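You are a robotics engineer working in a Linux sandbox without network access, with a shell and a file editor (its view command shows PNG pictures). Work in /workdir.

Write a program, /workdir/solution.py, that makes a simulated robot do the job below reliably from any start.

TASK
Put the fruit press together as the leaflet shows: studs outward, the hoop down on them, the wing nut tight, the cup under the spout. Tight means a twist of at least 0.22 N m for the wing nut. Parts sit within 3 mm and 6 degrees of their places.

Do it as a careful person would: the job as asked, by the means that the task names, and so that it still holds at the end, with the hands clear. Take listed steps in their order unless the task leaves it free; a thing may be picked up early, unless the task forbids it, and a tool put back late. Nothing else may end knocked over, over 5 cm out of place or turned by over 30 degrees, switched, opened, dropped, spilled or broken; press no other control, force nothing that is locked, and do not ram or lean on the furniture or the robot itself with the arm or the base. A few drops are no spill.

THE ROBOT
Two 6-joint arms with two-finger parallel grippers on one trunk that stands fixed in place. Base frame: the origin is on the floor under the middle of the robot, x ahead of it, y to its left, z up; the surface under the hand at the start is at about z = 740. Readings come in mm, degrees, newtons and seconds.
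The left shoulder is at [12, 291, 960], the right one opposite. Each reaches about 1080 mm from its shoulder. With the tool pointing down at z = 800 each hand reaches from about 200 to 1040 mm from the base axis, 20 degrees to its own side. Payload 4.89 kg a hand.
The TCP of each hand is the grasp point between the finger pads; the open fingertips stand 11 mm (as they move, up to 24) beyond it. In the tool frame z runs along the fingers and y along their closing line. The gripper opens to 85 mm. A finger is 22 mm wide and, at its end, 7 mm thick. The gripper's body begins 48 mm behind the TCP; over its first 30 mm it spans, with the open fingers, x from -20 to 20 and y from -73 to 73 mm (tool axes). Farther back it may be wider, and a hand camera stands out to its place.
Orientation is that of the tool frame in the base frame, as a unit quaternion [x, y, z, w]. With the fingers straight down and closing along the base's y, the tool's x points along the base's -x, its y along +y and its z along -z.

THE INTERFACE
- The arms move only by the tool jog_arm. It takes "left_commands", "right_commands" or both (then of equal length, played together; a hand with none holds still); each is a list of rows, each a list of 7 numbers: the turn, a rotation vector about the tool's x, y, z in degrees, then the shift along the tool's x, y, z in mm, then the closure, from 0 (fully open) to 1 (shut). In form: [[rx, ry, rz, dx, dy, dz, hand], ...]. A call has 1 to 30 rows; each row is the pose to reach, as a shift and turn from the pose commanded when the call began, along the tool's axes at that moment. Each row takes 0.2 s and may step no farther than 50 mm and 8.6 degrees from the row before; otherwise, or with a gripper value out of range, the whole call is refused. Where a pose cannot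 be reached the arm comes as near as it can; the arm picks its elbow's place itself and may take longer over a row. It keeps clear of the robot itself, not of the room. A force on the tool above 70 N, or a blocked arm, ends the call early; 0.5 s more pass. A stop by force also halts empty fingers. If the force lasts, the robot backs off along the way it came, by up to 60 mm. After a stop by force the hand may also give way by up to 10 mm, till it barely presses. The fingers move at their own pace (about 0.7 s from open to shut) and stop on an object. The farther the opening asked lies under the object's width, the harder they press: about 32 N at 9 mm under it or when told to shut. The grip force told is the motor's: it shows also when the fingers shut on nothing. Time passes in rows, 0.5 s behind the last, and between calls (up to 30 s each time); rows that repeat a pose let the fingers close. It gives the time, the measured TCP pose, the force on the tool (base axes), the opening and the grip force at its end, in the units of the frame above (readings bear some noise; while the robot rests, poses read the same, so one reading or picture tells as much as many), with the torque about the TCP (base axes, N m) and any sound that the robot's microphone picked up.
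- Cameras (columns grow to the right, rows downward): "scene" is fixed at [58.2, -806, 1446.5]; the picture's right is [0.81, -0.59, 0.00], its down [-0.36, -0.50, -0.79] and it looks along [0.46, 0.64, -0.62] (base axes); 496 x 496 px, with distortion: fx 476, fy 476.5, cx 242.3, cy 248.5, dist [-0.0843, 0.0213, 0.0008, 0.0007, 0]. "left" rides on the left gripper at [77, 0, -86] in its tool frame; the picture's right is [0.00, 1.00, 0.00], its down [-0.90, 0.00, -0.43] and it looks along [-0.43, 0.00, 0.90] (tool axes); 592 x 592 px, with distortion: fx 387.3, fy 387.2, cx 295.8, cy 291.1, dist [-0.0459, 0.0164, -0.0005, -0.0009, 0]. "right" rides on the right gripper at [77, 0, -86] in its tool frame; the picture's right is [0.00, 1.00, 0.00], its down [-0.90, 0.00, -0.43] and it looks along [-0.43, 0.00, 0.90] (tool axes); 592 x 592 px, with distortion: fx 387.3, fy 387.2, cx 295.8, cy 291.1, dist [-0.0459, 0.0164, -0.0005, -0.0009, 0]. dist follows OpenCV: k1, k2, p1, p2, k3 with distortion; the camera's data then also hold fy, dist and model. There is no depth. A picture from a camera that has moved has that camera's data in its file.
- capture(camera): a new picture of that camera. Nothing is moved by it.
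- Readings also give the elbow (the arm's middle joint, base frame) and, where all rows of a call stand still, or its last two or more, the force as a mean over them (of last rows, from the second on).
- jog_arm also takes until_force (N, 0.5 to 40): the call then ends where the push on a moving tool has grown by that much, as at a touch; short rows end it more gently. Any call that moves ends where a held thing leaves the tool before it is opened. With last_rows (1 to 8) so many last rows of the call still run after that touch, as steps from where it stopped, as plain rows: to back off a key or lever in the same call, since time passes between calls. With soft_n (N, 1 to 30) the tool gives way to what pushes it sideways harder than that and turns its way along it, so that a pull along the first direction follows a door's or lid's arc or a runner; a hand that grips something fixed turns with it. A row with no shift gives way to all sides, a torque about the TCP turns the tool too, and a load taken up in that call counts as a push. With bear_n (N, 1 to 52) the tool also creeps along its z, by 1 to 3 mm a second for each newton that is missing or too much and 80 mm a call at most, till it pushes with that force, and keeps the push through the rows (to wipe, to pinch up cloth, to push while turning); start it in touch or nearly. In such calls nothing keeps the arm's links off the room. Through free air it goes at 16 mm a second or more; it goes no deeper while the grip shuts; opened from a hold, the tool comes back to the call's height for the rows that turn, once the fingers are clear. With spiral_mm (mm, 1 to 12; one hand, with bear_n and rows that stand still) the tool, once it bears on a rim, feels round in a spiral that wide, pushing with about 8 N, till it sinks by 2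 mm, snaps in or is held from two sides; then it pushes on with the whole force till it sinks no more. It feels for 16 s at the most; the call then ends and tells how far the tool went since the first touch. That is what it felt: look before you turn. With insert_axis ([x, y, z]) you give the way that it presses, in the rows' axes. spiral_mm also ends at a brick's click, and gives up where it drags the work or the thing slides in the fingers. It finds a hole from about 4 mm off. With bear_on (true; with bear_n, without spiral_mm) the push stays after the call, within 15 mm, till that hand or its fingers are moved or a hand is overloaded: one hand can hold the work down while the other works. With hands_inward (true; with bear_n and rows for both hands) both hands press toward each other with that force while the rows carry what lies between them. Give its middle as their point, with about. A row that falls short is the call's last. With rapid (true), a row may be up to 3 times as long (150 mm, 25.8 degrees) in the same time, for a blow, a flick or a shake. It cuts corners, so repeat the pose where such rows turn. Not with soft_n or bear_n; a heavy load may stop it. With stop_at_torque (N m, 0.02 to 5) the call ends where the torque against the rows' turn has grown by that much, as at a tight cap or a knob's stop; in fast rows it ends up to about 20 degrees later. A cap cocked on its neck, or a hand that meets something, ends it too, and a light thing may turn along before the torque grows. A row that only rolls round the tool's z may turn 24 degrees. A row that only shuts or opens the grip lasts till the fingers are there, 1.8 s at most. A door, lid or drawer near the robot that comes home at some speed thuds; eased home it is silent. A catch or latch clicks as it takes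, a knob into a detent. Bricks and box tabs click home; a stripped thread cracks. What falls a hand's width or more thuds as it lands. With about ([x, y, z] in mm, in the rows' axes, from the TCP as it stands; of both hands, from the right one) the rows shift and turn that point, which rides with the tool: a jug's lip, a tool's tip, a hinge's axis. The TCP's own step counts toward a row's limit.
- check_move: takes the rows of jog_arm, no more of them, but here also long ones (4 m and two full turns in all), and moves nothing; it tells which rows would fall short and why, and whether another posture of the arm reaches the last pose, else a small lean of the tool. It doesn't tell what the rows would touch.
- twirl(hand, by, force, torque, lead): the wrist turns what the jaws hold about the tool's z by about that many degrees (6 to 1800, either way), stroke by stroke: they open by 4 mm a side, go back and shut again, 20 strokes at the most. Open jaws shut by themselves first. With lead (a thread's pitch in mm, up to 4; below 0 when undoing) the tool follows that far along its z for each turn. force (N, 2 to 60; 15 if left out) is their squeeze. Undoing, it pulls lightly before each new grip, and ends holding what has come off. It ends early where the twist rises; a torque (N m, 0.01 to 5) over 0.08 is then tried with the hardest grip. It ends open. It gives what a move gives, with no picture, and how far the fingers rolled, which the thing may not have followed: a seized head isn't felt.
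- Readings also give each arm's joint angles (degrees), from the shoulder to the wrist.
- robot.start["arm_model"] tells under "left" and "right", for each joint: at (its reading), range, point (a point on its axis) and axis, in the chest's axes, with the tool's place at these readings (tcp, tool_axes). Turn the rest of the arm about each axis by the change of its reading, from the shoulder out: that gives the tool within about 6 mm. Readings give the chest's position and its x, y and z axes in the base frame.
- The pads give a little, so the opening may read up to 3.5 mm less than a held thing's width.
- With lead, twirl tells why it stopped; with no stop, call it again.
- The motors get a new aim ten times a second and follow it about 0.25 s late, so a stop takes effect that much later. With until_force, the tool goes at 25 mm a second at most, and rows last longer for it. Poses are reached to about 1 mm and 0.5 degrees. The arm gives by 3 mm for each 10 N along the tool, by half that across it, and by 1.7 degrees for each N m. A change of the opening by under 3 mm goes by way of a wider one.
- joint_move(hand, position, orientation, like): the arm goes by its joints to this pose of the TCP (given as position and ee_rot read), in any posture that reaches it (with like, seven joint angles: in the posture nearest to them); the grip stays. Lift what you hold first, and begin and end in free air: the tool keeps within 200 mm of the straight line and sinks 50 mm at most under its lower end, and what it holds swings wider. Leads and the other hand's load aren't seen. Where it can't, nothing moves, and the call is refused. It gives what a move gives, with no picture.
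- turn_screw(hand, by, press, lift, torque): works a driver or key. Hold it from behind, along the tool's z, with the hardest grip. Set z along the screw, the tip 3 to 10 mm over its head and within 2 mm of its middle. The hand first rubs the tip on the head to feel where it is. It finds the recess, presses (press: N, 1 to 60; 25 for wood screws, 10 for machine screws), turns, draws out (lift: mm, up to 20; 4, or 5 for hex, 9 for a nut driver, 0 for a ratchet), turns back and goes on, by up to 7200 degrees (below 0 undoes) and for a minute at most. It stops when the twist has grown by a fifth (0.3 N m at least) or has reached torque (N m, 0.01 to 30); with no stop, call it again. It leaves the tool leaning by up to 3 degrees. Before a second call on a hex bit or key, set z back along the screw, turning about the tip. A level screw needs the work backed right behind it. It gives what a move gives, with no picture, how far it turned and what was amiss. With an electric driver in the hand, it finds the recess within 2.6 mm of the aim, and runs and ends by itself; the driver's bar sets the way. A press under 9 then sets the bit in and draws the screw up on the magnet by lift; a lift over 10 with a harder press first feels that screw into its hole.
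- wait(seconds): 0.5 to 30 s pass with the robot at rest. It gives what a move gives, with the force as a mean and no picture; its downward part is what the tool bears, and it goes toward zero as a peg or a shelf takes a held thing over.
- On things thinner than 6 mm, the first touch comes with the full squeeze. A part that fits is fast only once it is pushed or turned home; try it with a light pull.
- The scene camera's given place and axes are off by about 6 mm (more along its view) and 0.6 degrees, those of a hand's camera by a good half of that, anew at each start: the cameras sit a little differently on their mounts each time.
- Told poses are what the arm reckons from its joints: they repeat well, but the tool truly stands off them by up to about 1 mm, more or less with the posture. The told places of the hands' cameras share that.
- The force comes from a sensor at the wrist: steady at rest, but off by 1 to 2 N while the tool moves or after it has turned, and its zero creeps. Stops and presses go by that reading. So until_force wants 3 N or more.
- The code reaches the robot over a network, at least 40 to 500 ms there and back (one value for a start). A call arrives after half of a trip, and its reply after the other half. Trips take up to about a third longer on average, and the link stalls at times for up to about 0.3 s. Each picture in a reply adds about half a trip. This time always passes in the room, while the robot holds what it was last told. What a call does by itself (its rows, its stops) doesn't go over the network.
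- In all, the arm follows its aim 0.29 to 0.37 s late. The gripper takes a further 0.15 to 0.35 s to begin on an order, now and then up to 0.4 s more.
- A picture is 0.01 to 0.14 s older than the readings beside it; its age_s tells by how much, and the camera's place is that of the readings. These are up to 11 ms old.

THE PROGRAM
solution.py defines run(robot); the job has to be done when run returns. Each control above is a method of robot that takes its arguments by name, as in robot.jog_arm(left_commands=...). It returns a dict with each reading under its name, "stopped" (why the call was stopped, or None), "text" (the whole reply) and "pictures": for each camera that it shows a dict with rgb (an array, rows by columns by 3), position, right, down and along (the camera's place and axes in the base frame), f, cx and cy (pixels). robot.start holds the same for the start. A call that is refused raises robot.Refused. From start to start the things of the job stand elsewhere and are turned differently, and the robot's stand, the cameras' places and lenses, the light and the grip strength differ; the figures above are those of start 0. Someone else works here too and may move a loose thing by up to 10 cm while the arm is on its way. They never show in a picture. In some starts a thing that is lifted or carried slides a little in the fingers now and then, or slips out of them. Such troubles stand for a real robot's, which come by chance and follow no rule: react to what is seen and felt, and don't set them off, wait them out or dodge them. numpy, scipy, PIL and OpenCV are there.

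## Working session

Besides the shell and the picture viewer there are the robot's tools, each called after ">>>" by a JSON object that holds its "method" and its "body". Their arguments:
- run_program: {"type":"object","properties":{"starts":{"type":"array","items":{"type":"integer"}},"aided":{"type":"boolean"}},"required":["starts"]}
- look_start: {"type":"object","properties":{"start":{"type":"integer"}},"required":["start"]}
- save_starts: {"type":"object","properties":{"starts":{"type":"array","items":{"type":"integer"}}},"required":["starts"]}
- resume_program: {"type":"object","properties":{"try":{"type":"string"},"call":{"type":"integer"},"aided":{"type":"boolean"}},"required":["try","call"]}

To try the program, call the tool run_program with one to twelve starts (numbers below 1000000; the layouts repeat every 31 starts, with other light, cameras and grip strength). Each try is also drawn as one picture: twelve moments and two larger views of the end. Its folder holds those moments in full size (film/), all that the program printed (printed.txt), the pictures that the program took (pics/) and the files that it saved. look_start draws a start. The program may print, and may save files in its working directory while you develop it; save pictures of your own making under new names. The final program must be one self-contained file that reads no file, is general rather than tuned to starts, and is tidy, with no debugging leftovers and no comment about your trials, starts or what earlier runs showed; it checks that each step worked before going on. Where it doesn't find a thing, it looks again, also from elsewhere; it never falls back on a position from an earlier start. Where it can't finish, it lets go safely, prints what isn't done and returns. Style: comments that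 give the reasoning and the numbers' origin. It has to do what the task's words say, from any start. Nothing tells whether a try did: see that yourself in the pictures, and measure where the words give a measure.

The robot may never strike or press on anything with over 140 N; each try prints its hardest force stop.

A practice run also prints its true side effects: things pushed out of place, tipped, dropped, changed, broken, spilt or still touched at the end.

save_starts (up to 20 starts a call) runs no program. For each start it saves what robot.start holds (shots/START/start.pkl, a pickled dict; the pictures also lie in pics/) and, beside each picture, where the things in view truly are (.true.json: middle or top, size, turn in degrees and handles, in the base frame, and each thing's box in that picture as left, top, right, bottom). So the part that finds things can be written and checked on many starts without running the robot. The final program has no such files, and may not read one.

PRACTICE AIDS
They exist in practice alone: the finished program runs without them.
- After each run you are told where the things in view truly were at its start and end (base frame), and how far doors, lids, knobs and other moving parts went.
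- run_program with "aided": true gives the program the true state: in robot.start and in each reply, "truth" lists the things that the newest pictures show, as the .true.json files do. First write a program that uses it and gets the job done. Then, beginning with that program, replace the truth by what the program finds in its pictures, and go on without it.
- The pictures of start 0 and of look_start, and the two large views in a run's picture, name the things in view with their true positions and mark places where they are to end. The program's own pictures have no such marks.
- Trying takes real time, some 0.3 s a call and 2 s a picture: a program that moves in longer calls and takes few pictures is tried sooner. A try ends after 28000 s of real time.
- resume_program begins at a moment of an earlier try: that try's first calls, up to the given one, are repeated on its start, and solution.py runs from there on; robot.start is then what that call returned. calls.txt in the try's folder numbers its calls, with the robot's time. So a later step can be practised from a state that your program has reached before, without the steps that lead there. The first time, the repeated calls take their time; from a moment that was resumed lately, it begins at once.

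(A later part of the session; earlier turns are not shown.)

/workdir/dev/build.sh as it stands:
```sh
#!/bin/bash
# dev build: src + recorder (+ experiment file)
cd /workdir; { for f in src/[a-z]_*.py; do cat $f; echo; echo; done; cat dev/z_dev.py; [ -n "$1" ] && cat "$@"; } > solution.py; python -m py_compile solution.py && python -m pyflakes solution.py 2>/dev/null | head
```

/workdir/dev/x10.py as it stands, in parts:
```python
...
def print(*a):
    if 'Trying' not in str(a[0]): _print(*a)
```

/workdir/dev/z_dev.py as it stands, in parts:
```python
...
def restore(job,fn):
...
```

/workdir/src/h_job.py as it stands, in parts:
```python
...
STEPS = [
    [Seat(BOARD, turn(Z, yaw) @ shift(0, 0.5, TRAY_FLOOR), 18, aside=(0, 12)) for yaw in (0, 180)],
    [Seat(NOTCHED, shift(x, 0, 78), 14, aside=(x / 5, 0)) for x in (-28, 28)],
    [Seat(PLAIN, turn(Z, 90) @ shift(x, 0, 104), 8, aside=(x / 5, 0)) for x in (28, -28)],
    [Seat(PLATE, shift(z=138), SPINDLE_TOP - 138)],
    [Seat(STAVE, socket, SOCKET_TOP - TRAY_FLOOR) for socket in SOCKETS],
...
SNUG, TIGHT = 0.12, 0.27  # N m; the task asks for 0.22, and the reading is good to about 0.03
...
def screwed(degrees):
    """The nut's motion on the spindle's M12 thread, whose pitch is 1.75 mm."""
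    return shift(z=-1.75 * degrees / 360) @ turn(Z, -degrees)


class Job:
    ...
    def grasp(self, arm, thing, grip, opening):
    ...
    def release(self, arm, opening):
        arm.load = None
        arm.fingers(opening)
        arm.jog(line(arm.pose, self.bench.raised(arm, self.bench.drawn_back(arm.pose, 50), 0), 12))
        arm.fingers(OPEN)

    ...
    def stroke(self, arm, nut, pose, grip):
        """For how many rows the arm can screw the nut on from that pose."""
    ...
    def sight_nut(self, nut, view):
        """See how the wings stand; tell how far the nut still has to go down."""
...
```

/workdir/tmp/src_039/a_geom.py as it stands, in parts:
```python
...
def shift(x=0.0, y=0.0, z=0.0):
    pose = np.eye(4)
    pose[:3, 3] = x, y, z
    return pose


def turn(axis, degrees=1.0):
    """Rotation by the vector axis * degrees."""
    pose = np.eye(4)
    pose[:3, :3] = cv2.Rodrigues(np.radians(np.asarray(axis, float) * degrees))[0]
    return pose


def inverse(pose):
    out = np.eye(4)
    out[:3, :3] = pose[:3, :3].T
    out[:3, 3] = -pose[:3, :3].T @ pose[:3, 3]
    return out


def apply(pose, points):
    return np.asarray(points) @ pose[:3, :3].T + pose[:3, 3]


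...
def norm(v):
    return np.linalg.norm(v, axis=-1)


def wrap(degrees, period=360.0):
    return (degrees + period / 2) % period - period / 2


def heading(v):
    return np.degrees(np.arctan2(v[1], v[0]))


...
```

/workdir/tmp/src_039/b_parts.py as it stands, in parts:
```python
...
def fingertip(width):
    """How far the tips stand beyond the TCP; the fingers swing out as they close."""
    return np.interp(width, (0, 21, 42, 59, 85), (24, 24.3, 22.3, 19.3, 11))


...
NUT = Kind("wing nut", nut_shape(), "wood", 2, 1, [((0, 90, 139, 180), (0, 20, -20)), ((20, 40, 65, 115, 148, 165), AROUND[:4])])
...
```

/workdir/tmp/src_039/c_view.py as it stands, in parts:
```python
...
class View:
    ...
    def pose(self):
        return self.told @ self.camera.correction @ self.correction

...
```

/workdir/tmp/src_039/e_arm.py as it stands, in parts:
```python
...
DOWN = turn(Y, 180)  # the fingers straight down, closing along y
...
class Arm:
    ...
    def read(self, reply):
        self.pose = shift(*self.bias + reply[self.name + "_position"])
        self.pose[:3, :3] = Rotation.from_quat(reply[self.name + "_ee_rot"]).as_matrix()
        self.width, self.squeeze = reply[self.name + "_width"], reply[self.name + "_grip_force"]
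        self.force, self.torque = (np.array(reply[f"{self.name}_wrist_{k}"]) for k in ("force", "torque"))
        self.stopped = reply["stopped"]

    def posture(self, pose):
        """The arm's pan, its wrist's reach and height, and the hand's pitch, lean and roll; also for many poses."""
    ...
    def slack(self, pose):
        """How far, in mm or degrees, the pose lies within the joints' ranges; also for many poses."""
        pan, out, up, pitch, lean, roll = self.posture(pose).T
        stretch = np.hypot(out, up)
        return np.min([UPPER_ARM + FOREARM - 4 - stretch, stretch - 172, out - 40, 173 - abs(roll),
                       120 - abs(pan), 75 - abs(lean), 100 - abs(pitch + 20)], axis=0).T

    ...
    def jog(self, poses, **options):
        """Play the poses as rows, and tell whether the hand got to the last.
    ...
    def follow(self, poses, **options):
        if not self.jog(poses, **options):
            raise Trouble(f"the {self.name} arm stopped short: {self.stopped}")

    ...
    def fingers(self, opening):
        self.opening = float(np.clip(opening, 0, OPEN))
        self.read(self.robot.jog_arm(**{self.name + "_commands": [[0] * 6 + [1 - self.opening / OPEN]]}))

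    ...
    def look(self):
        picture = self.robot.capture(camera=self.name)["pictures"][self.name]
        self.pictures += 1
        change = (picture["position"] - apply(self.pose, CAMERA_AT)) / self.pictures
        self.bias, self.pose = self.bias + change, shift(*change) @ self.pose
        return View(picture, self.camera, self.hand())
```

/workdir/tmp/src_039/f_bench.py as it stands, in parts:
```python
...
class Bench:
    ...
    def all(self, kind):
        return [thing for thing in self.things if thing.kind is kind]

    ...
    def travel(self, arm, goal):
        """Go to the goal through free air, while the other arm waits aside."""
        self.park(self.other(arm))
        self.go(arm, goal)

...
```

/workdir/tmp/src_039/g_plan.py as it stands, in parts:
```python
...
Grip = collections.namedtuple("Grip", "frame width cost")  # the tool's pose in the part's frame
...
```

```bash
cd /workdir && cp tmp/src_039/*.py src/ && ls runs/040_start1139/at | sort -n | tail -4 && cat > dev/x12.py <<'E'
def experiment(robot):
    r,n,variant,skew,step,limit=open('/workdir/tmp/variant.txt').read().split(); skew,step,limit=float(skew),float(step),float(limit)
    job=Job(robot); restore(job,f'/workdir/runs/{r}/at/{n}.pkl'); b=job.bench
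    nut=b.all(NUT)[0]; nut.seat=STEPS[6][0]; arm=min(b.arms,key=lambda a:norm(a.pose[:3,3]-nut.centre))
    def stack():
        T=robot.last['truth']; P=[t for t in T if t['name']=='press base'][0]; F=shift(*P['centre'][:2],0)@turn(Z,P['yaw'])@shift(-36)
        return ' | '.join('%s %.0f %.0f %d'%(t['name'][:2],*apply(inverse(F),t['centre'])[:2],wrap(t['yaw']-P['yaw'],90)) for t in T if t['name'][:2] in('ha','no','pl'))
    def torque(): return arm.torque[2]+np.cross((arm.pose-b.press.pose)[:3,3],arm.force)[2]/1000
    def take(skew,back=False):
        job.sight_nut(nut,arm.look()); print('yaw %.0f'%(heading(nut.pose[:,0])%180),stack())
        G=[Grip(turn(Z,yaw+skew)@shift(z=8)@DOWN@shift(z=-fingertip(24.6)),24.6,0) for yaw in (0,180)]
        S=[(job.stroke(arm,nut,nut.pose,g),g) for g in G]
        rows,g=min([s for s in S if s[0]>0],key=lambda e:e[0]) if back else max(S,key=lambda e:e[0])
        b.travel(arm,shift(z=50)@nut.pose@g.frame); job.grasp(arm,nut,g,44.6); return rows,g.frame
    def let(frame):
        held=torque(); nut.pose=arm.pose@inverse(frame); arm.fingers(arm.width+20); print('zero %.2f net %.2f'%(torque(),held-torque())); job.release(arm,arm.opening)
    rows,frame=take(skew); pose=arm.pose@inverse(frame); r0=arm.posture(arm.pose)[5]; print('rows',rows,'w',arm.width,'start %.2f'%torque())
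    ang=lambda:abs(arm.posture(arm.pose)[5]-r0)
    if variant=='steps':
        arm.jog([pose@screwed(k*4)@frame for k in range(1,2*rows+1)],stop_at_torque=SNUG); o=[]
        for k in range(110):
            s=arm.pose@inverse(frame)@turn(Z,-step)@frame
            if torque()>limit or arm.slack(s)<3 or 'crack' in robot.last['text']: break
            arm.follow([s]); o.append('%d'%(100*torque()))
            if len(o)==10: print('%.0f'%ang(),arm.width,' '.join(o),stack()); o=[]
        print('%.0f'%ang(),arm.width,' '.join(o),stack())
    else:
        arm.jog([pose@screwed(k*step)@frame for k in range(1,int(8*rows/step)+1)],stop_at_torque=limit)
        print('%.0f'%ang(),arm.width,'%.2f'%torque(),arm.stopped,stack())
        for k in range(6):
            arm.follow([arm.pose@inverse(frame)@turn(Z,-1.5)@frame]); print('%.0f %.2f'%(ang(),torque()),end='; ')
    let(frame)
    rows,frame=take(35,True); o=[]
    for k in range(12):
        arm.follow([arm.pose@inverse(frame)@turn(Z,1.5)@frame]); o.append('%d'%(100*torque()))
    print('back',' '.join(o)); let(frame); job.sight_nut(nut,arm.look()); print('yaw %.0f'%(heading(nut.pose[:,0])%180),stack())
E
dev/build.sh dev/x12.py; grep -n "" runs/040_start1139/calls.txt | sed -n 322,328p
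```

```text
310.pkl
324.pkl
336.pkl
372.pkl
322:322 682.2 s jog_arm
323:323 683.7 s jog_arm
324:324 683.8 s capture
325:325 689.5 s jog_arm
326:326 691.0 s jog_arm
327:327 692.8 s jog_arm
328:328 694.1 s jog_arm
```

```bash
cd /workdir && echo "040_start1139 324 steps -35 1.5 0.8" > tmp/variant.txt
```

```text
(no output)
```

>>> {"method": "resume_program", "body": {"try": "040_start1139", "call": 324, "aided": true}}

```text
start 1139: the program ran to its end; ended at 808 s after 93 calls; force stops 0; side effects: none; picture: runs/041_start1139/film.png
truly, at the start (base frame, mm): press base middle [770.0, -56.0, 825.0], turned -90.0 degrees; basket stave middle [731.0, 476.0, 789.0], turned 79.0 degrees; basket stave middle [601.0, 152.0, 799.0], turned -76.0 degrees; basket stave middle [816.0, 143.0, 789.0], turned -95.0 degrees; basket stave middle [715.0, 320.0, 789.0], turned -49.0 degrees; basket stave middle [559.0, -25.0, 789.0], turned -66.0 degrees; basket stave middle [738.0, 215.0, 789.0], turned 47.0 degrees; basket stave middle [528.0, 333.0, 789.0], turned 14.0 degrees; basket stave middle [703.0, 156.0, 789.0], turned -116.0 degrees; basket stave middle [955.0, 51.0, 789.0], turned -173.0 degrees; basket stave middle [647.0, 454.0, 789.0], turned -38.0 degrees; iron hoop middle [973.0, 298.0, 748.0], turned -162.0 degrees; half round board middle [604.0, -319.0, 754.0], turned 3.0 degrees; notched block middle [857.0, -306.0, 757.0], turned -110.0 degrees; plain block middle [853.0, -423.0, 757.0], turned -13.0 degrees; half round board middle [682.0, -511.0, 754.0], turned -66.0 degrees
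truly, at the end (base frame, mm): press base middle [770.0, -56.0, 825.0], turned -90.0 degrees; basket stave middle [731.0, 476.0, 789.0], turned 79.0 degrees; basket stave middle [601.0, 152.0, 799.0], turned -76.0 degrees; basket stave middle [816.0, 143.0, 789.0], turned -95.0 degrees; basket stave middle [715.0, 320.0, 789.0], turned -49.0 degrees; basket stave middle [559.0, -25.0, 789.0], turned -66.0 degrees; basket stave middle [738.0, 215.0, 789.0], turned 47.0 degrees; basket stave middle [528.0, 333.0, 789.0], turned 14.0 degrees; basket stave middle [703.0, 156.0, 789.0], turned -116.0 degrees; basket stave middle [955.0, 51.0, 789.0], turned -173.0 degrees; basket stave middle [647.0, 454.0, 789.0], turned -38.0 degrees; iron hoop middle [973.0, 298.0, 748.0], turned -162.0 degrees; half round board middle [731.0, -20.0, 818.0], turned 91.0 degrees; notched block middle [771.0, 7.0, 835.0], turned -93.0 degrees; plain block middle [798.0, -22.0, 861.0], turned -3.0 degrees; half round board middle [808.0, -22.0, 818.0], turned -90.0 degrees
yaw 37 ha 0 -39 0 | no -27 0 0 | pl 1 28 1 | ha 0 38 0
rows 41 w 24.5 start 0.01
80 24.5 14 13 13 13 12 10 14 15 16 20 ha 0 -39 0 | no -27 0 0 | pl 1 28 0 | ha 1 38 0
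95 24.5 17 15 19 24 19 24 19 16 13 20 ha 0 -39 0 | no -27 0 0 | pl 1 28 0 | ha 1 37 0
110 24.7 22 20 25 22 27 28 29 32 26 31 ha 0 -39 0 | no -27 0 0 | pl 2 28 -1 | ha 2 37 0
125 24.7 41 30 27 36 44 40 36 35 40 57 ha 0 -39 0 | no -27 1 -1 | pl 2 28 -3 | ha 2 37 0
139 24.7 62 55 71 70 71 59 70 66 76 56 ha 0 -39 0 | no -27 1 -3 | pl 3 28 -4 | ha 3 37 0
149 25.2 70 77 78 67 76 73 87 ha 0 -39 0 | no -27 2 -4 | pl 3 28 -5 | ha 3 37 0
zero 0.03 net 0.84
yaw 71 ha 0 -39 0 | no -27 2 -3 | pl 3 28 -5 | ha 3 37 0
back -30 -25 -48 -54 -72 -76 -66 -45 -61 -53 -56 -62
zero -0.02 net -0.60
yaw 84 ha 0 -39 1 | no -27 1 -3 | pl 2 28 -3 | ha 2 38 0
```

```bash
cd /workdir && ls && cat dev/x12.py && cat tmp/variant.txt; diff -r src tmp/src_039 && echo same
```

```text
__pycache__
dev
pics
runs
shots
solution.py
src
start0
tmp
def experiment(robot):
    r,n,variant,skew,step,limit=open('/workdir/tmp/variant.txt').read().split(); skew,step,limit=float(skew),float(step),float(limit)
    job=Job(robot); restore(job,f'/workdir/runs/{r}/at/{n}.pkl'); b=job.bench
    nut=b.all(NUT)[0]; nut.seat=STEPS[6][0]; arm=min(b.arms,key=lambda a:norm(a.pose[:3,3]-nut.centre))
    def stack():
        T=robot.last['truth']; P=[t for t in T if t['name']=='press base'][0]; F=shift(*P['centre'][:2],0)@turn(Z,P['yaw'])@shift(-36)
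        return ' | '.join('%s %.0f %.0f %d'%(t['name'][:2],*apply(inverse(F),t['centre'])[:2],wrap(t['yaw']-P['yaw'],90)) for t in T if t['name'][:2] in('ha','no','pl'))
    def torque(): return arm.torque[2]+np.cross((arm.pose-b.press.pose)[:3,3],arm.force)[2]/1000
    def take(skew,back=False):
        job.sight_nut(nut,arm.look()); print('yaw %.0f'%(heading(nut.pose[:,0])%180),stack())
        G=[Grip(turn(Z,yaw+skew)@shift(z=8)@DOWN@shift(z=-fingertip(24.6)),24.6,0) for yaw in (0,180)]
        S=[(job.stroke(arm,nut,nut.pose,g),g) for g in G]
        rows,g=min([s for s in S if s[0]>0],key=lambda e:e[0]) if back else max(S,key=lambda e:e[0])
        b.travel(arm,shift(z=50)@nut.pose@g.frame); job.grasp(arm,nut,g,44.6); return rows,g.frame
    def let(frame):
        held=torque(); nut.pose=arm.pose@inverse(frame); arm.fingers(arm.width+20); print('zero %.2f net %.2f'%(torque(),held-torque())); job.release(arm,arm.opening)
    rows,frame=take(skew); pose=arm.pose@inverse(frame); r0=arm.posture(arm.pose)[5]; print('rows',rows,'w',arm.width,'start %.2f'%torque())
    ang=lambda:abs(arm.posture(arm.pose)[5]-r0)
    if variant=='steps':
        arm.jog([pose@screwed(k*4)@frame for k in range(1,2*rows+1)],stop_at_torque=SNUG); o=[]
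        for k in range(110):
            s=arm.pose@inverse(frame)@turn(Z,-step)@frame
            if torque()>limit or arm.slack(s)<3 or 'crack' in robot.last['text']: break
            arm.follow([s]); o.append('%d'%(100*torque()))
            if len(o)==10: print('%.0f'%ang(),arm.width,' '.join(o),stack()); o=[]
        print('%.0f'%ang(),arm.width,' '.join(o),stack())
    else:
        arm.jog([pose@screwed(k*step)@frame for k in range(1,int(8*rows/step)+1)],stop_at_torque=limit)
        print('%.0f'%ang(),arm.width,'%.2f'%torque(),arm.stopped,stack())
        for k in range(6):
            arm.follow([arm.pose@inverse(frame)@turn(Z,-1.5)@frame]); print('%.0f %.2f'%(ang(),torque()),end='; ')
    let(frame)
    rows,frame=take(35,True); o=[]
    for k in range(12):
        arm.follow([arm.pose@inverse(frame)@turn(Z,1.5)@frame]); o.append('%d'%(100*torque()))
    print('back',' '.join(o)); let(frame); job.sight_nut(nut,arm.look()); print('yaw %.0f'%(heading(nut.pose[:,0])%180),stack())
040_start1139 324 steps -35 1.5 0.8
same
```

```bash
cd /workdir && wc -l src/*.py && grep -n "def \|^class " src/h_job.py
```

```text
   293 src/a_geom.py
   163 src/b_parts.py
   265 src/c_view.py
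   312 src/d_find.py
   143 src/e_arm.py
   270 src/f_bench.py
   242 src/g_plan.py
   538 src/h_job.py
  2226 total
5:class Seat:
15:    def __init__(self, kind, pose, rim, stop=0.0, aside=(0, 0), outlook=12, play=1):
48:def screwed(degrees):
53:class Job:
54:    def __init__(self, robot):
64:    def approach(self, move):
80:    def grasp(self, arm, thing, grip, opening):
91:    def pick(self, move):
105:    def wedged(self, arm, lift):
115:    def pull_free(self, arm, rack):
143:    def drag(self, move):
157:    def sight_load(self, arm, view, felt=False):
185:    def release(self, arm, opening):
191:    def set_down(self, arm, end, look=True):
205:    def lay_flat(self, arm):
219:    def peck(self, arm, seat, tool, from_above=True):
232:    def insert(self, move, seat, spin):
236:        def tool(x, y, z):
271:    def sits(self, thing, seat, within=2.3):
280:    def check(self, arm, thing, seat):
292:    def centre_hoop(self, hoop, seat):
314:    def stroke(self, arm, nut, pose, grip):
325:    def twist(self, arm, nut, frame, rows):
327:        def torque():  # about the spindle
352:    def start_nut(self, move, seat):
362:    def sight_nut(self, nut, view):
382:    def tighten(self, nut):
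409:    def goals(self, seat):
413:    def choose(self, seats):
435:    def advance(self, seats):
475:    def empty_hands(self):
489:    def recover(self):
497:    def filled(self, seat):
500:    def vacant(self, seats):
505:    def work(self):
524:    def stand_back(self):
530:def run(robot):
```

```bash
cd /workdir && cat src/h_job.py
```

```text
# --------------------------------------------------------------------------
# The job
# --------------------------------------------------------------------------

class Seat:
    """Where a part belongs, in the press's frame.

    `rim` is how far above its seat the part can first catch on something,
    `stop` how far above it the hand's way down ends, and `aside` is where it
    comes down, in its own axes, to pass the spindle or the spout. From
    `outlook` above the rim the camera sees enough of the press, and `play` is
    about what the fit leaves.
    """

    def __init__(self, kind, pose, rim, stop=0.0, aside=(0, 0), outlook=12, play=1):
        self.kind, self.pose, self.rim, self.stop, self.aside = kind, pose, rim, stop, aside
        self.outlook, self.play = outlook, play


# The leaflet's steps, in its order.
STEPS = [
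    [Seat(BOARD, turn(Z, yaw) @ shift(0, 0.5, TRAY_FLOOR), 18, aside=(0, 12)) for yaw in (0, 180)],
    [Seat(NOTCHED, shift(x, 0, 78), 14, aside=(x / 5, 0)) for x in (-28, 28)],
    [Seat(PLAIN, turn(Z, 90) @ shift(x, 0, 104), 8, aside=(x / 5, 0)) for x in (28, -28)],
    [Seat(PLATE, shift(z=138), SPINDLE_TOP - 138)],
    [Seat(STAVE, socket, SOCKET_TOP - TRAY_FLOOR) for socket in SOCKETS],
    # Only a finger's corner fits between two staves; past their bevels the hoop slides down by itself.
    [Seat(HOOP, shift(z=130), 32, stop=24.5)],
    [Seat(NUT, shift(z=156), SPINDLE_TOP - 156, stop=10.6)],  # there its thread meets the spindle's
    [Seat(CUP, CUP_SEAT, 3, aside=(22, 0), outlook=60, play=2)],
]
# How far a held part may be off: level with the pads, across them, and upward.
HELD = (1.2, 0.8, 0.5, 0.5, 1.0, 0.4)
SLID = (3, 1.0, 3, 1.5, 3.0, 0.6)
SAGGING = (1.5, 1.0, 1, 4.0, 4.0, 3.0)  # the hoop's weight prises the fingers a little apart
# Where to try, round by round, when a part catches on a rim: level with the pads, which is
# how it can swing unseen, and across them. The tightest fit leaves 0.6 mm a side.
PECKS = [[(0, 0), (1, 0), (-1, 0)],
         [(0, 0), (0, 1), (0, -1), (2, 0), (-2, 0)],
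         [(0, 0), (3, 0), (-3, 0), (1, 1), (-1, -1), (1, -1), (-1, 1), (4, 0), (-4, 0)]]
NUT_PLAY = 20  # by so much the fingers open around the nut
SNUG, TIGHT = 0.12, 0.27  # N m; the task asks for 0.22, and the reading is good to about 0.03
DRIFT = 0.25  # N m; by so much the reading may drift over a turn of the wrist
PULL, HOLD_DOWN = 19.0, 48.0  # N; the pads slip at about 27, and the rack levers against the hand that holds it
TRIES = 13  # for each part; a look that changes the plan counts as half a try, and a search of the whole table as three


def screwed(degrees):
    """The nut's motion on the spindle's M12 thread, whose pitch is 1.75 mm."""
    return shift(z=-1.75 * degrees / 360) @ turn(Z, -degrees)


class Job:
    def __init__(self, robot):
        self.robot = robot
        self.bench = Bench(robot)
        self.planner = Planner(self.bench)
        self.move = None  # the one under way
        self.focus = None  # where things may have changed if it fails
        self.torque, self.tight = 0.0, False  # of the wing nut

    # ---- taking a part

    def approach(self, move):
        """Look at the part from just above; tell whether it lies as the move was planned for."""
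        bench, arm, thing = self.bench, move.arm, move.pick.thing
        thing.pose, self.focus = move.pick.pose, thing.centre
        tool = thing.pose @ move.grip.frame
        arm.opening = OPEN
        bench.travel(arm, bench.drawn_back(tool, 55))
        view = arm.look()
        settle(thing, [view], bench.things, STANDING if thing.kind.fold else ROUND, (10, 4, 3))
        note("pick", arm.name, thing.kind.name, move.grip.width, "tilt %.0f" % angle(tool[:3, 2], -Z), (thing.pose - move.pick.pose)[:2, 3], thing.support, thing.lead)
        if thing.support < SEEN:
            bench.things.remove(thing)
            raise Trouble(f"the {thing.kind.name} is not where it was")
        distance, turned = gap(thing.pose @ move.grip.frame, tool)
        return distance < 3 and turned < 5

    def grasp(self, arm, thing, grip, opening):
        tool = thing.pose @ grip.frame
        arm.fingers(opening)
        arm.move(self.bench.drawn_back(tool, 28), 15)
        arm.move(tool, 4, until_force=TOUCH)
        arm.fingers(grip.width - 10)  # the hardest grip
        note("  width", arm.width, grip.width)
        if not arm.gripping or not -4 < arm.width - grip.width < 2:
            arm.fingers(opening)
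            raise Trouble(f"the fingers missed the {thing.kind.name}")

    def pick(self, move):
        arm, thing = move.arm, move.pick.thing
        self.grasp(arm, thing, move.grip, move.pick.opening)
        # The closing fingers centre the part between them.
        off = apply(inverse(arm.pose), (thing.pose @ move.grip.frame)[:3, 3])
        arm.load, arm.hold = thing, shift(off[0], 0, off[2]) @ inverse(move.grip.frame)
        for rack in self.bench.all(RACK):
            if thing.clearance(rack, 2) < 1 and self.wedged(arm, 3.5):
                return self.pull_free(arm, rack)
        outward = unit((thing.centre - self.bench.press.pose[:3, 3]) * (1, 1, 0))
        while self.bench.under_tray(np.vstack([thing.cloud, arm.hand().cloud])) > -4:
            arm.move(shift(*10 * outward + Z) @ arm.pose, 5, until_force=2 * TOUCH)
        arm.move(shift(z=20) @ arm.pose, 7)

    def wedged(self, arm, lift):
        """Lift the part; if the rack, which weighs 2.4 N, comes along by one end at least, lower it again and tell so."""
        start, before = arm.pose, arm.weigh()
        arm.move(shift(z=lift) @ start, 1)
        heavy = arm.weigh() - before > 0.9
        note("  weight", -arm.force[2] - before)
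        if heavy:
            arm.move(start, 1)
        return heavy

    def pull_free(self, arm, rack):
        """Ease the part out with a steady pull, while the other hand holds the rack down."""
        helper, start, free = self.bench.other(arm), arm.pose, False
        way = self.planner.hold_down(helper, rack)
        if way is None:  # as a last resort, see whether the part only rubs on the rails
            free = arm.load.stuck and not self.wedged(arm, 19)
        else:
            helper.opening = 0
            self.bench.go(helper, way[0])
            helper.move(way[1], 10)
            helper.jog(line(helper.pose, shift(z=-10) @ way[2], 2), until_force=TOUCH)
            if abs(helper.pose[2, 3] - way[2][2, 3]) < 14:  # in the channel, or on one of its rails
                helper.jog([helper.pose] * 10, bear_n=HOLD_DOWN, bear_on=True, insert_axis=(-helper.pose[2, :3]).tolist())
                for _ in range(30):
                    goal = shift(z=min(6, (PULL + arm.force[2]) / STIFFNESS)) @ arm.pose
                    steady = arm.jog(line(arm.pose, goal, 1) + [goal] * 12) and arm.gripping
                    if not steady or arm.pose[2, 3] > start[2, 3] + 22:
                        free = steady and arm.force[2] > -TOUCH
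                        break
            if not free:
                arm.fingers(arm.width + 10)
            for pose in way[1::-1]:
                helper.jog(line(helper.pose, pose, 10))
        if not free:
            arm.load.stuck, arm.load.pose = True, start @ arm.hold
            self.release(arm, arm.width + 10)
            raise Trouble("a part is stuck in the rack")

    def drag(self, move):
        """Draw a lying part along under the shut fingertips: they grip it better than the table does."""
        arm, thing = move.arm, move.pick.thing
        tool, self.focus = thing.pose @ move.grip.frame, thing.centre
        arm.opening = 0
        self.bench.travel(arm, shift(z=50) @ tool)
        arm.move(shift(z=10) @ tool, 10)
        if not arm.jog(line(arm.pose, shift(z=-5) @ tool, 1.3), until_force=TOUCH):
            arm.move(shift(z=-1) @ arm.pose)  # about 8 N in all
            arm.jog(line(arm.pose, move.place.pose @ inverse(move.pick.pose) @ arm.pose, 4), until_force=20)
        thing.pose = move.place.pose
        self.release(arm, 0)
        self.bench.take_stock(thing.centre, 230)

    def sight_load(self, arm, view, felt=False):
        """See how the part sits in the hand.

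        One picture hardly tells a part that hangs lower from one that has swung, so
        a slide must fit clearly better; unless the part's height has just been felt.
        """
        thing, things, up = arm.load, self.bench.things, away(arm.pose)
        pivot, before = arm.pose @ shift(z=15), arm.pose @ arm.hold
        pivot[:3, 0], pivot[:3, 2] = np.cross(pivot[:3, 1], up), up
        loose = SAGGING if thing.kind is HOOP else SLID
        guesses = [(0, 0, HELD, 6)] + [(drop, swung, loose, 12) for drop in ((0,) if felt or thing.kind is HOOP else (0, 4, 9))
                                       for swung in (0, 4, -4, 9, -9, 16, -16)]
        fits = []
        for drop, swung, play, reach in guesses:
            thing.pose = pivot @ shift(z=-drop) @ turn(Y, swung) @ inverse(pivot) @ before
            fit([thing], [view], things, (*play[:2], 0.1, *play[3:]) if felt else play, (reach, 4, 3), pivot)
            slide = (inverse(pivot) @ thing.pose @ inverse(before) @ pivot)[:3, 3]  # never upward
            doubt = 0.07 * (play is SLID) + 0.006 * gap(thing.pose, before)[0] + 0.04 * max(0, slide[2] - 1)
            fits.append((support(thing, [view], things) - doubt * (0.3 if felt else 1), thing.pose))
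        share, thing.pose = max(fits, key=lambda each: each[0])
        note("  load", untwist(inverse(pivot) @ thing.pose @ inverse(before) @ pivot), share, fits[0][0], "SLID" * bool(share > fits[0][0]))
        if share < SEEN - 0.05:
            thing.pose = before
            raise Trouble(f"the {thing.kind.name} has shifted in the hand")
        arm.hold = inverse(arm.pose) @ thing.pose

    # ---- putting it down

    def release(self, arm, opening):
        arm.load = None
        arm.fingers(opening)
        arm.jog(line(arm.pose, self.bench.raised(arm, self.bench.drawn_back(arm.pose, 50), 0), 12))
        arm.fingers(OPEN)

    def set_down(self, arm, end, look=True):
        """Put the load down at one end of a move, feeling for what bears it."""
        self.bench.travel(arm, shift(z=30) @ end.pose @ inverse(arm.hold))
        if look:
            self.sight_load(arm, arm.look())
        self.focus = arm.load.centre
        tool = end.pose @ inverse(arm.hold)
        arm.move(shift(z=20) @ tool, 5)
        arm.jog(line(arm.pose, shift(z=-5) @ tool, 1.3), until_force=TOUCH)
        arm.load.pose, arm.load.studied = end.pose, False
        if leans(end.pose):
            self.lay_flat(arm)
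        self.release(arm, end.opening)

    def lay_flat(self, arm):
        """Lower a part that leans on its edge as far as the fingers can go: it swivels between the pads."""
        part, start = arm.load, arm.pose
        heights = part.cloud[:, 2]
        edge = part.cloud[heights < heights.min() + 0.3].mean(0)
        pinch = apply(start, (fingertip(arm.width) - 8) * Z)
        falling, rising = rotvec(swing(part.pose[:3, 2], Z)), rotvec(swing(start[:3, 2], -Z))
        poses = (shift(*apply(about(edge, turn(falling, k)), pinch) - pinch) @ about(pinch, turn(rising, k / 2)) @ start
                 for k in np.linspace(0, 1, 20))
        poses = list(itertools.takewhile(lambda pose: arm.hand(pose).bottom > TABLE + 1.5 and self.planner.feasible(arm, pose), poses))
        if abs(unit(falling) @ start[:3, 1]) > 0.9:  # else it lies on the lower finger, and slides off that
            arm.jog(poses, until_force=20)
        part.pose = upright(about(edge, turn(falling)) @ start @ arm.hold)

    def peck(self, arm, seat, tool, from_above=True):
        """Lower the load till it touches; tell how far above the end of its way that is."""
        if from_above:  # coming down twice takes up the joints' play
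            arm.follow(line(arm.pose, tool(seat.rim + 11), 5) + [tool(seat.rim + 7.5)])
            arm.move(tool(seat.rim + 5))
        else:
            arm.move(tool(seat.rim + 3.3), 2, until_force=TOUCH)
        # Short rows keep the push under 10 N, though the stop comes a row late.
        arm.jog(line(arm.pose, tool(seat.stop - 2.5), max(1.3, (seat.rim - seat.stop + 7.5) / 20)), until_force=TOUCH)
        if not arm.gripping:
            raise Trouble(f"the {seat.kind.name} has left the hand")
        return arm.pose[2, 3] - tool(seat.stop)[2, 3]

    def insert(self, move, seat, spin):
        """Take the load to its seat, turned by `spin` about its own axis, and keep hold of it."""
        bench, arm = self.bench, move.arm

        def tool(x, y, z):
            return bench.press.pose @ seat.pose @ shift(x, y, z) @ spin @ inverse(arm.hold)

        bench.travel(arm, tool(*seat.aside, seat.rim + 18))
        self.focus = arm.load.centre
        depth, felt = seat.rim - seat.stop, seat.kind is CUP
        if felt:  # the cup passes between ring and spout with 3 mm to spare each way
            arm.hangs_lower(self.peck(arm, seat, functools.partial(tool, *seat.aside)) - depth)
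            arm.move(tool(*seat.aside, seat.rim + seat.outlook), 5)
        for pecks in PECKS:
            view = arm.look()
            if not bench.sight_press([view]):
                self.focus = None
                raise Trouble("the press is not where it was")
            self.sight_load(arm, view, felt)
            if not self.planner.feasible(arm, tool(0, 0, seat.stop)):
                raise Trouble(f"the {seat.kind.name} has shifted in the hand")
            if any(seat.aside):
                arm.move(tool(*seat.aside, seat.rim + 3), 5)
            pads = turn(Z, heading((inverse(bench.press.pose @ seat.pose) @ arm.pose)[:, 1]) - 90)
            for x, y in seat.play * np.array(pecks) @ pads[:2, :2].T:
                height = self.peck(arm, seat, functools.partial(tool, x, y), seat.kind is not CUP)
                note("  peck", x, y, (arm.pose - tool(x, y, seat.stop))[:3, 3], bool(arm.stopped))
                if height < min(6.5, 0.55 * depth):
                    return
                arm.move(shift(z=3) @ arm.pose)
                # A touch higher up than the rim tells by how much the part has slid down.
                felt = height > depth - 1.5
                if height > depth + 1.5:
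                    arm.hangs_lower(height - depth)
                    break
            arm.move(tool(*seat.aside, seat.rim + 3), 5)
            arm.move(tool(*seat.aside, seat.rim + seat.outlook), 5)
        raise Trouble(f"the {seat.kind.name} does not go in")

    def sits(self, thing, seat, within=2.3):
        """Whether the thing is well within the task's 3 mm and 6 degrees of the seat; the nut, whether it is on the thread."""
        off = inverse(self.bench.press.pose @ seat.pose) @ thing.pose
        if thing.kind is NUT:
            off = shift(z=-np.clip(off[2, 3], 0, seat.stop)) @ turn(Z, -heading(off[:, 0])) @ off
        spin = wrap(heading(off[:, 0]), 360 / thing.kind.fold) if thing.kind.fold else 0
        centre = thing.shape.centre
        return norm(apply(off, centre) - centre) < within and np.hypot(angle(off[:3, 2], Z), spin) < 4.5

    def check(self, arm, thing, seat):
        bench, view = self.bench, arm.look()
        off = inverse(bench.press.pose @ seat.pose) @ thing.pose
        bench.sight_press([view])
        thing.pose = bench.press.pose @ seat.pose @ turn(Z, heading(off[:, 0]))
        thing.lead = min(thing.lead, 1)
        settle(thing, [view], bench.things, (2, 2, 0.5, 1, 1, 3), (8, 4, 3))
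        note("  sits", untwist(inverse(bench.press.pose @ seat.pose @ turn(Z, heading(off[:, 0]))) @ thing.pose), thing.support, thing.lead)
        if thing.support < SEEN or not self.sits(thing, seat):
            raise Trouble(f"the {thing.kind.name} does not sit right")
        thing.seat = seat

    def centre_hoop(self, hoop, seat):
        """Push the hoop to the middle with the side of the shut fingers: the staves can lean enough to leave it 3 mm off."""
        home = (self.bench.press.pose @ seat.pose)[:3, 3]
        beside = shift(*home) @ turn(Z, heading(hoop.centre - home)) @ shift(HOOP.shape.size[0] / 2 + 11, 0, 8)
        out = shift(*12 * beside[:3, 0])
        tools = [beside @ turn(X, tilt) @ turn(Z, yaw) @ DOWN @ shift(z=-fingertip(0)) for tilt in (0, 20, -20) for yaw in (0, 180)]
        cost, arm, tool = min(((self.planner.strain(arm, out @ tool), arm, tool) for arm in self.bench.arms for tool in tools
                               if self.bench.clearance(arm, out @ tool, [Body(hand_shape(0), out @ tool)]) > 4),
                              key=lambda each: each[0], default=(np.inf, None, None))
        if cost == np.inf:
            return False
        arm.opening, self.focus = 0, home
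        self.bench.travel(arm, shift(z=50) @ out @ tool)
        arm.move(out @ tool, 5, until_force=TOUCH)
        arm.jog(line(arm.pose, tool, 1.3), until_force=TOUCH)
        arm.move(out @ tool)
        self.release(arm, 0)
        self.check(arm, hoop, seat)
        return True

    # ---- the wing nut

    def stroke(self, arm, nut, pose, grip):
        """For how many rows the arm can screw the nut on from that pose."""
        hand = hand_shape(round(grip.width + NUT_PLAY), round(grip.width))
        for k in range(45):
            tool = pose @ screwed(k * ROW_TURN) @ grip.frame
            if min(arm.slack(tool), arm.slack(shift(z=50) @ tool)) < 3:
                break
            if k % 3 == 0 and self.bench.clearance(arm, tool, [Body(hand, tool)], [nut], 3) < 3:
                break
        return k - 1

    def twist(self, arm, nut, frame, rows):
        """Turn the held nut by so many rows, or till it is tight, and let go."""
        def torque():  # about the spindle
            return arm.torque[2] + np.cross((arm.pose - self.bench.press.pose)[:3, 3], arm.force)[2] / 1000

        pose, start = arm.pose @ inverse(frame), torque()
        end = inverse(self.bench.press.pose @ nut.seat.pose) @ pose @ screwed(rows * ROW_TURN)
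        turns = [pose @ screwed(k * ROW_TURN / 2) @ frame for k in range(1, 2 * rows + 1)]
        if end[2, 3] > 1.2:  # twice what the nut's height may be off
            arm.jog(turns[1::2], stop_at_torque=SNUG + DRIFT)
        elif not arm.jog(turns, stop_at_torque=SNUG):  # a stop comes late, so slower here
            # On the plate, the pads slip round the hub till a wing meets a finger; then
            # the torque grows by 0.1 N m a degree. So go on in small steps, reading it at rest.
            for _ in range(45):
                step = arm.pose @ inverse(frame) @ turn(Z, -1.5) @ frame
                if torque() - start > TIGHT + 0.08 or self.planner.strain(arm, step) == np.inf:
                    break
                arm.follow([step])
                note("    ~tq", torque() - start, arm.posture(arm.pose)[5])
        note("  stroke", rows, arm.stopped, torque() - start, arm.force, arm.posture(arm.pose)[5])
        held, nut.pose = torque(), arm.pose @ inverse(frame)
        arm.fingers(arm.width + NUT_PLAY)
        # The sensor's zero drifts as the wrist turns, so the true torque is what goes when the fingers open.
        self.torque = held - torque()
        note("  torque", self.torque)
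        self.release(arm, arm.opening)

    def start_nut(self, move, seat):
        """Set the nut on the spindle, with the wrist wound back, and turn it till the thread holds it."""
        arm, nut = move.arm, move.pick.thing
        top = self.bench.press.pose @ seat.pose @ shift(z=seat.stop)
        rows, yaw = max((self.stroke(arm, nut, top @ turn(Z, yaw), move.grip), yaw) for yaw in range(0, 360, 15))
        self.insert(move, seat, turn(Z, yaw))
        arm.move(shift(z=-1.5) @ arm.pose)  # about 5 N, so that the thread takes
        arm.load, nut.seat = None, seat
        self.twist(arm, nut, inverse(arm.hold), rows)

    def sight_nut(self, nut, view):
        """See how the wings stand; tell how far the nut still has to go down."""
        bench, fits = self.bench, []
        height = np.clip((inverse(bench.press.pose @ nut.seat.pose) @ nut.pose)[2, 3], 0, nut.seat.stop)
        if not bench.sight_press([view]):
            self.focus = None
            raise Trouble("the press is not where it was")
        home = bench.press.pose @ nut.seat.pose
        for yaw in range(0, 180, 15):
            nut.pose = home @ shift(z=height) @ turn(Z, yaw)
            settle(nut, [view], bench.things, (0.3, 0.3, 3, 0.5, 0.5, 10), (10, 4, 3))
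            fits.append((nut.support, inverse(home) @ nut.pose))
        share, off = max(fits, key=lambda each: each[0])
        note("  nut", height, off[:3, 3], share)
        if share < SEEN:
            bench.things.remove(nut)
            raise Trouble("the wing nut is not on the spindle")
        nut.pose = home @ shift(z=max(0, off[2, 3])) @ turn(Z, heading(off[:, 0]))
        return off[2, 3]

    def tighten(self, nut):
        """Screw the nut down stroke by stroke, with a look and a new grip for each."""
        bench, arm = self.bench, min(self.bench.arms, key=lambda arm: norm(arm.base - nut.centre))
        self.focus = nut.centre
        near = norm(arm.pose[:3, 3] - nut.centre) < 90
        view = arm.look() if near else bench.look_at(arm, nut.centre, 200, 0, 30)
        for _ in range(30):
            if self.sight_nut(nut, view) < 2.3 and self.torque > TIGHT:
                self.tight = True
                return
            # Where reach is short, the fingers take the round hub aslant, and askew of
            # the wings; if even so the wings are in the way, they take the wings' tips.
            options = [Grip(turn(Z, yaw + skew) @ shift(z=height) @ turn(Y, tilt) @ DOWN @ shift(z=-fingertip(width)), width,
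                            cost + abs(tilt) / 50) for yaw in (0, 180) for tilt in (0, 12, -12, 25, -25)
                       for skew, width, height, cost in ((0, 24.6, 8, 0), (25, 24.6, 8, 0.25), (-25, 24.6, 8, 0.25), (90, 57.4, 13, 4))]
            lengths = [self.stroke(arm, nut, nut.pose, grip) for grip in options]
            rows, grip = max(zip(lengths, options), key=lambda each: each[0] / (1 + each[1].cost))
            if rows < 1:
                raise Trouble("the wing nut is out of reach")
            bench.travel(arm, shift(z=50) @ nut.pose @ grip.frame)
            self.grasp(arm, nut, grip, grip.width + NUT_PLAY)
            self.twist(arm, nut, grip.frame, rows)
            view = arm.look()
        raise Trouble("the wing nut does not get tight")

    # ---- the steps

    def goals(self, seat):
        goal = self.bench.press.pose @ seat.pose @ shift(z=seat.stop)
        return [goal @ turn(Z, yaw) for yaw in (range(0, 180, 20) if seat.kind is NUT else (0,))]

    def choose(self, seats):
        """The next move toward filling the seats, and the seat where it ends, if it does."""
        bench, planner = self.bench, self.planner
        parts, goals = bench.loose(seats[0].kind), self.goals(seats[0])
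        parts = [part for part in parts if not part.stuck] or parts  # two hands need the room of the others
        # Whatever has fallen on the press or on one of the parts is in the way, so it goes first, from the top.
        strays = [thing for kind in PINCHES for thing in bench.loose(kind) if not thing.stands and (
            norm((thing.centre - bench.press.pose[:3, 3])[:2]) < 115
            or any(part is not thing and thing.clearance(part, 3) < 2 for part in parts))]
        for group in [[thing] for thing in sorted(strays, key=lambda thing: -thing.centre[2])] + [parts]:
            # A fallen part needs a slanted hand, so it is set in while there is most room.
            for stands, seat in [(False, seat) for seat in seats] + [(True, seats[0])]:
                choice = [part for part in group if part.stands == stands and part.kind is seat.kind]
                if move := choice and planner.best_move(choice, self.goals(seat)):
                    return move, seat
            for thing in group:
                if move := planner.move_aside(thing, goals if thing in parts else []):
                    return move, None
            if move := next(filter(None, map(planner.drag, group)), None):
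                return move, None
        return None, None

    def advance(self, seats):
        """One try at a step. It may end early, with a part better known or better placed."""
        bench = self.bench
        for thing, seat in itertools.product(bench.all(seats[0].kind), seats):
            if thing.seat is seat:
                return self.tighten(thing)
            if self.sits(thing, seat):
                thing.seat = seat
                return
            if thing.kind is HOOP and self.sits(thing, seat, 6) and self.centre_hoop(thing, seat):
                return
        self.move, _ = move, seat = self.choose(seats)
        if move is None:
            note("no move", seats[0].kind.name)
            for thing, seat in itertools.product(bench.loose(seats[0].kind), seats):
                if self.sits(thing, seat, 3):  # it cannot be bettered, and will do
                    thing.seat = seat
                    return
            bench.take_stock_of_all(seats[0].kind)
            return 3
        arm, thing = move.arm, move.pick.thing
        if not thing.studied and (not thing.stands or thing.kind is STAVE and thing.lead < 0.5):
            thing.studied = True
            bench.take_stock(thing.centre, 230)
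            note("studied", thing.centre, thing.pose[2, :3] * 10, thing.support, thing.lead)
        elif move.grip.width == 0:
            self.drag(move)
        elif self.approach(move):
            self.pick(move)
            if seat is None:
                note("  aside", move.place.pose[:3, 3], move.place.pose[2, :3])
                self.set_down(arm, move.place)
            elif seat.kind is NUT:
                self.start_nut(move, seat)
            else:
                spin = inverse(bench.press.pose @ seat.pose) @ move.place.pose
                self.insert(move, seat, turn(Z, heading(spin[:, 0])))
                self.release(arm, move.place.opening)
                self.check(arm, thing, seat)

    def empty_hands(self):
        bench = self.bench
        for arm in bench.arms:
            if arm.load and arm.gripping:
                self.set_down(arm, self.planner.refuge(arm) or self.move.pick, look=False)
            elif arm.load:
                # It fell somewhere behind the hand, which went on while the fingers closed.
                back = self.move.pick.pose[:3, 3] - arm.pose[:3, 3]
                self.focus = np.r_[arm.pose[:2, 3] + unit(back[:2]) * min(norm(back[:2]), 80), TABLE + 40]
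                bench.things.remove(arm.load)
                arm.load = None
            elif arm.opening < OPEN:
                self.release(arm, arm.width + 8 * arm.gripping)

    def recover(self):
        """After a trouble, see how things lie now."""
        self.empty_hands()
        if self.focus is None:
            self.bench.follow_press()
        else:
            self.bench.take_stock(self.focus)

    def filled(self, seat):
        return any(thing.seat is seat for thing in self.bench.things) and (seat.kind is not NUT or self.tight)

    def vacant(self, seats):
        """The seats that are still to be filled, the farthest first: it leaves the hand least choice."""
        return sorted((seat for seat in seats if not self.filled(seat)),
                      key=lambda seat: -apply(self.bench.press.pose @ seat.pose, seat.kind.shape.centre)[0])

    def work(self):
        """Go through the steps in their order, till all are done or one has been tried too often."""
        self.bench.explore()
        troubled, tries = False, collections.Counter()
        while (seats := next(filter(None, map(self.vacant, STEPS)), None)) and tries[frozenset(seats)] < TRIES:
            try:
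                if troubled:
                    self.recover()
                    troubled = False
                snapshot(self)
                tries[frozenset(seats)] += self.advance(seats) or 0.5
            except (Trouble, self.robot.Refused) as trouble:
                print(f"Trying again: {trouble}.")
                note("TROUBLE", trouble)
                troubled = True
                tries[frozenset(seats)] += 1
                if self.move:
                    self.planner.failures.append(self.move)

    def stand_back(self):
        self.empty_hands()
        for arm in sorted(self.bench.arms, key=lambda arm: -arm.pose[2, 3]):
            self.bench.park(arm)


def run(robot):
    job = Job(robot)
    for stage in (job.work, job.stand_back):
        try:
            stage()
        except Exception as trouble:  # whatever went wrong, the hands must still let go and clear off
            print(f"Giving up: {trouble!r}.")
    undone = [seat.kind.name for step in STEPS for seat in step if not job.filled(seat)]
    print("Not done: " + ", ".join(undone) if undone else "The press is put together.")
```

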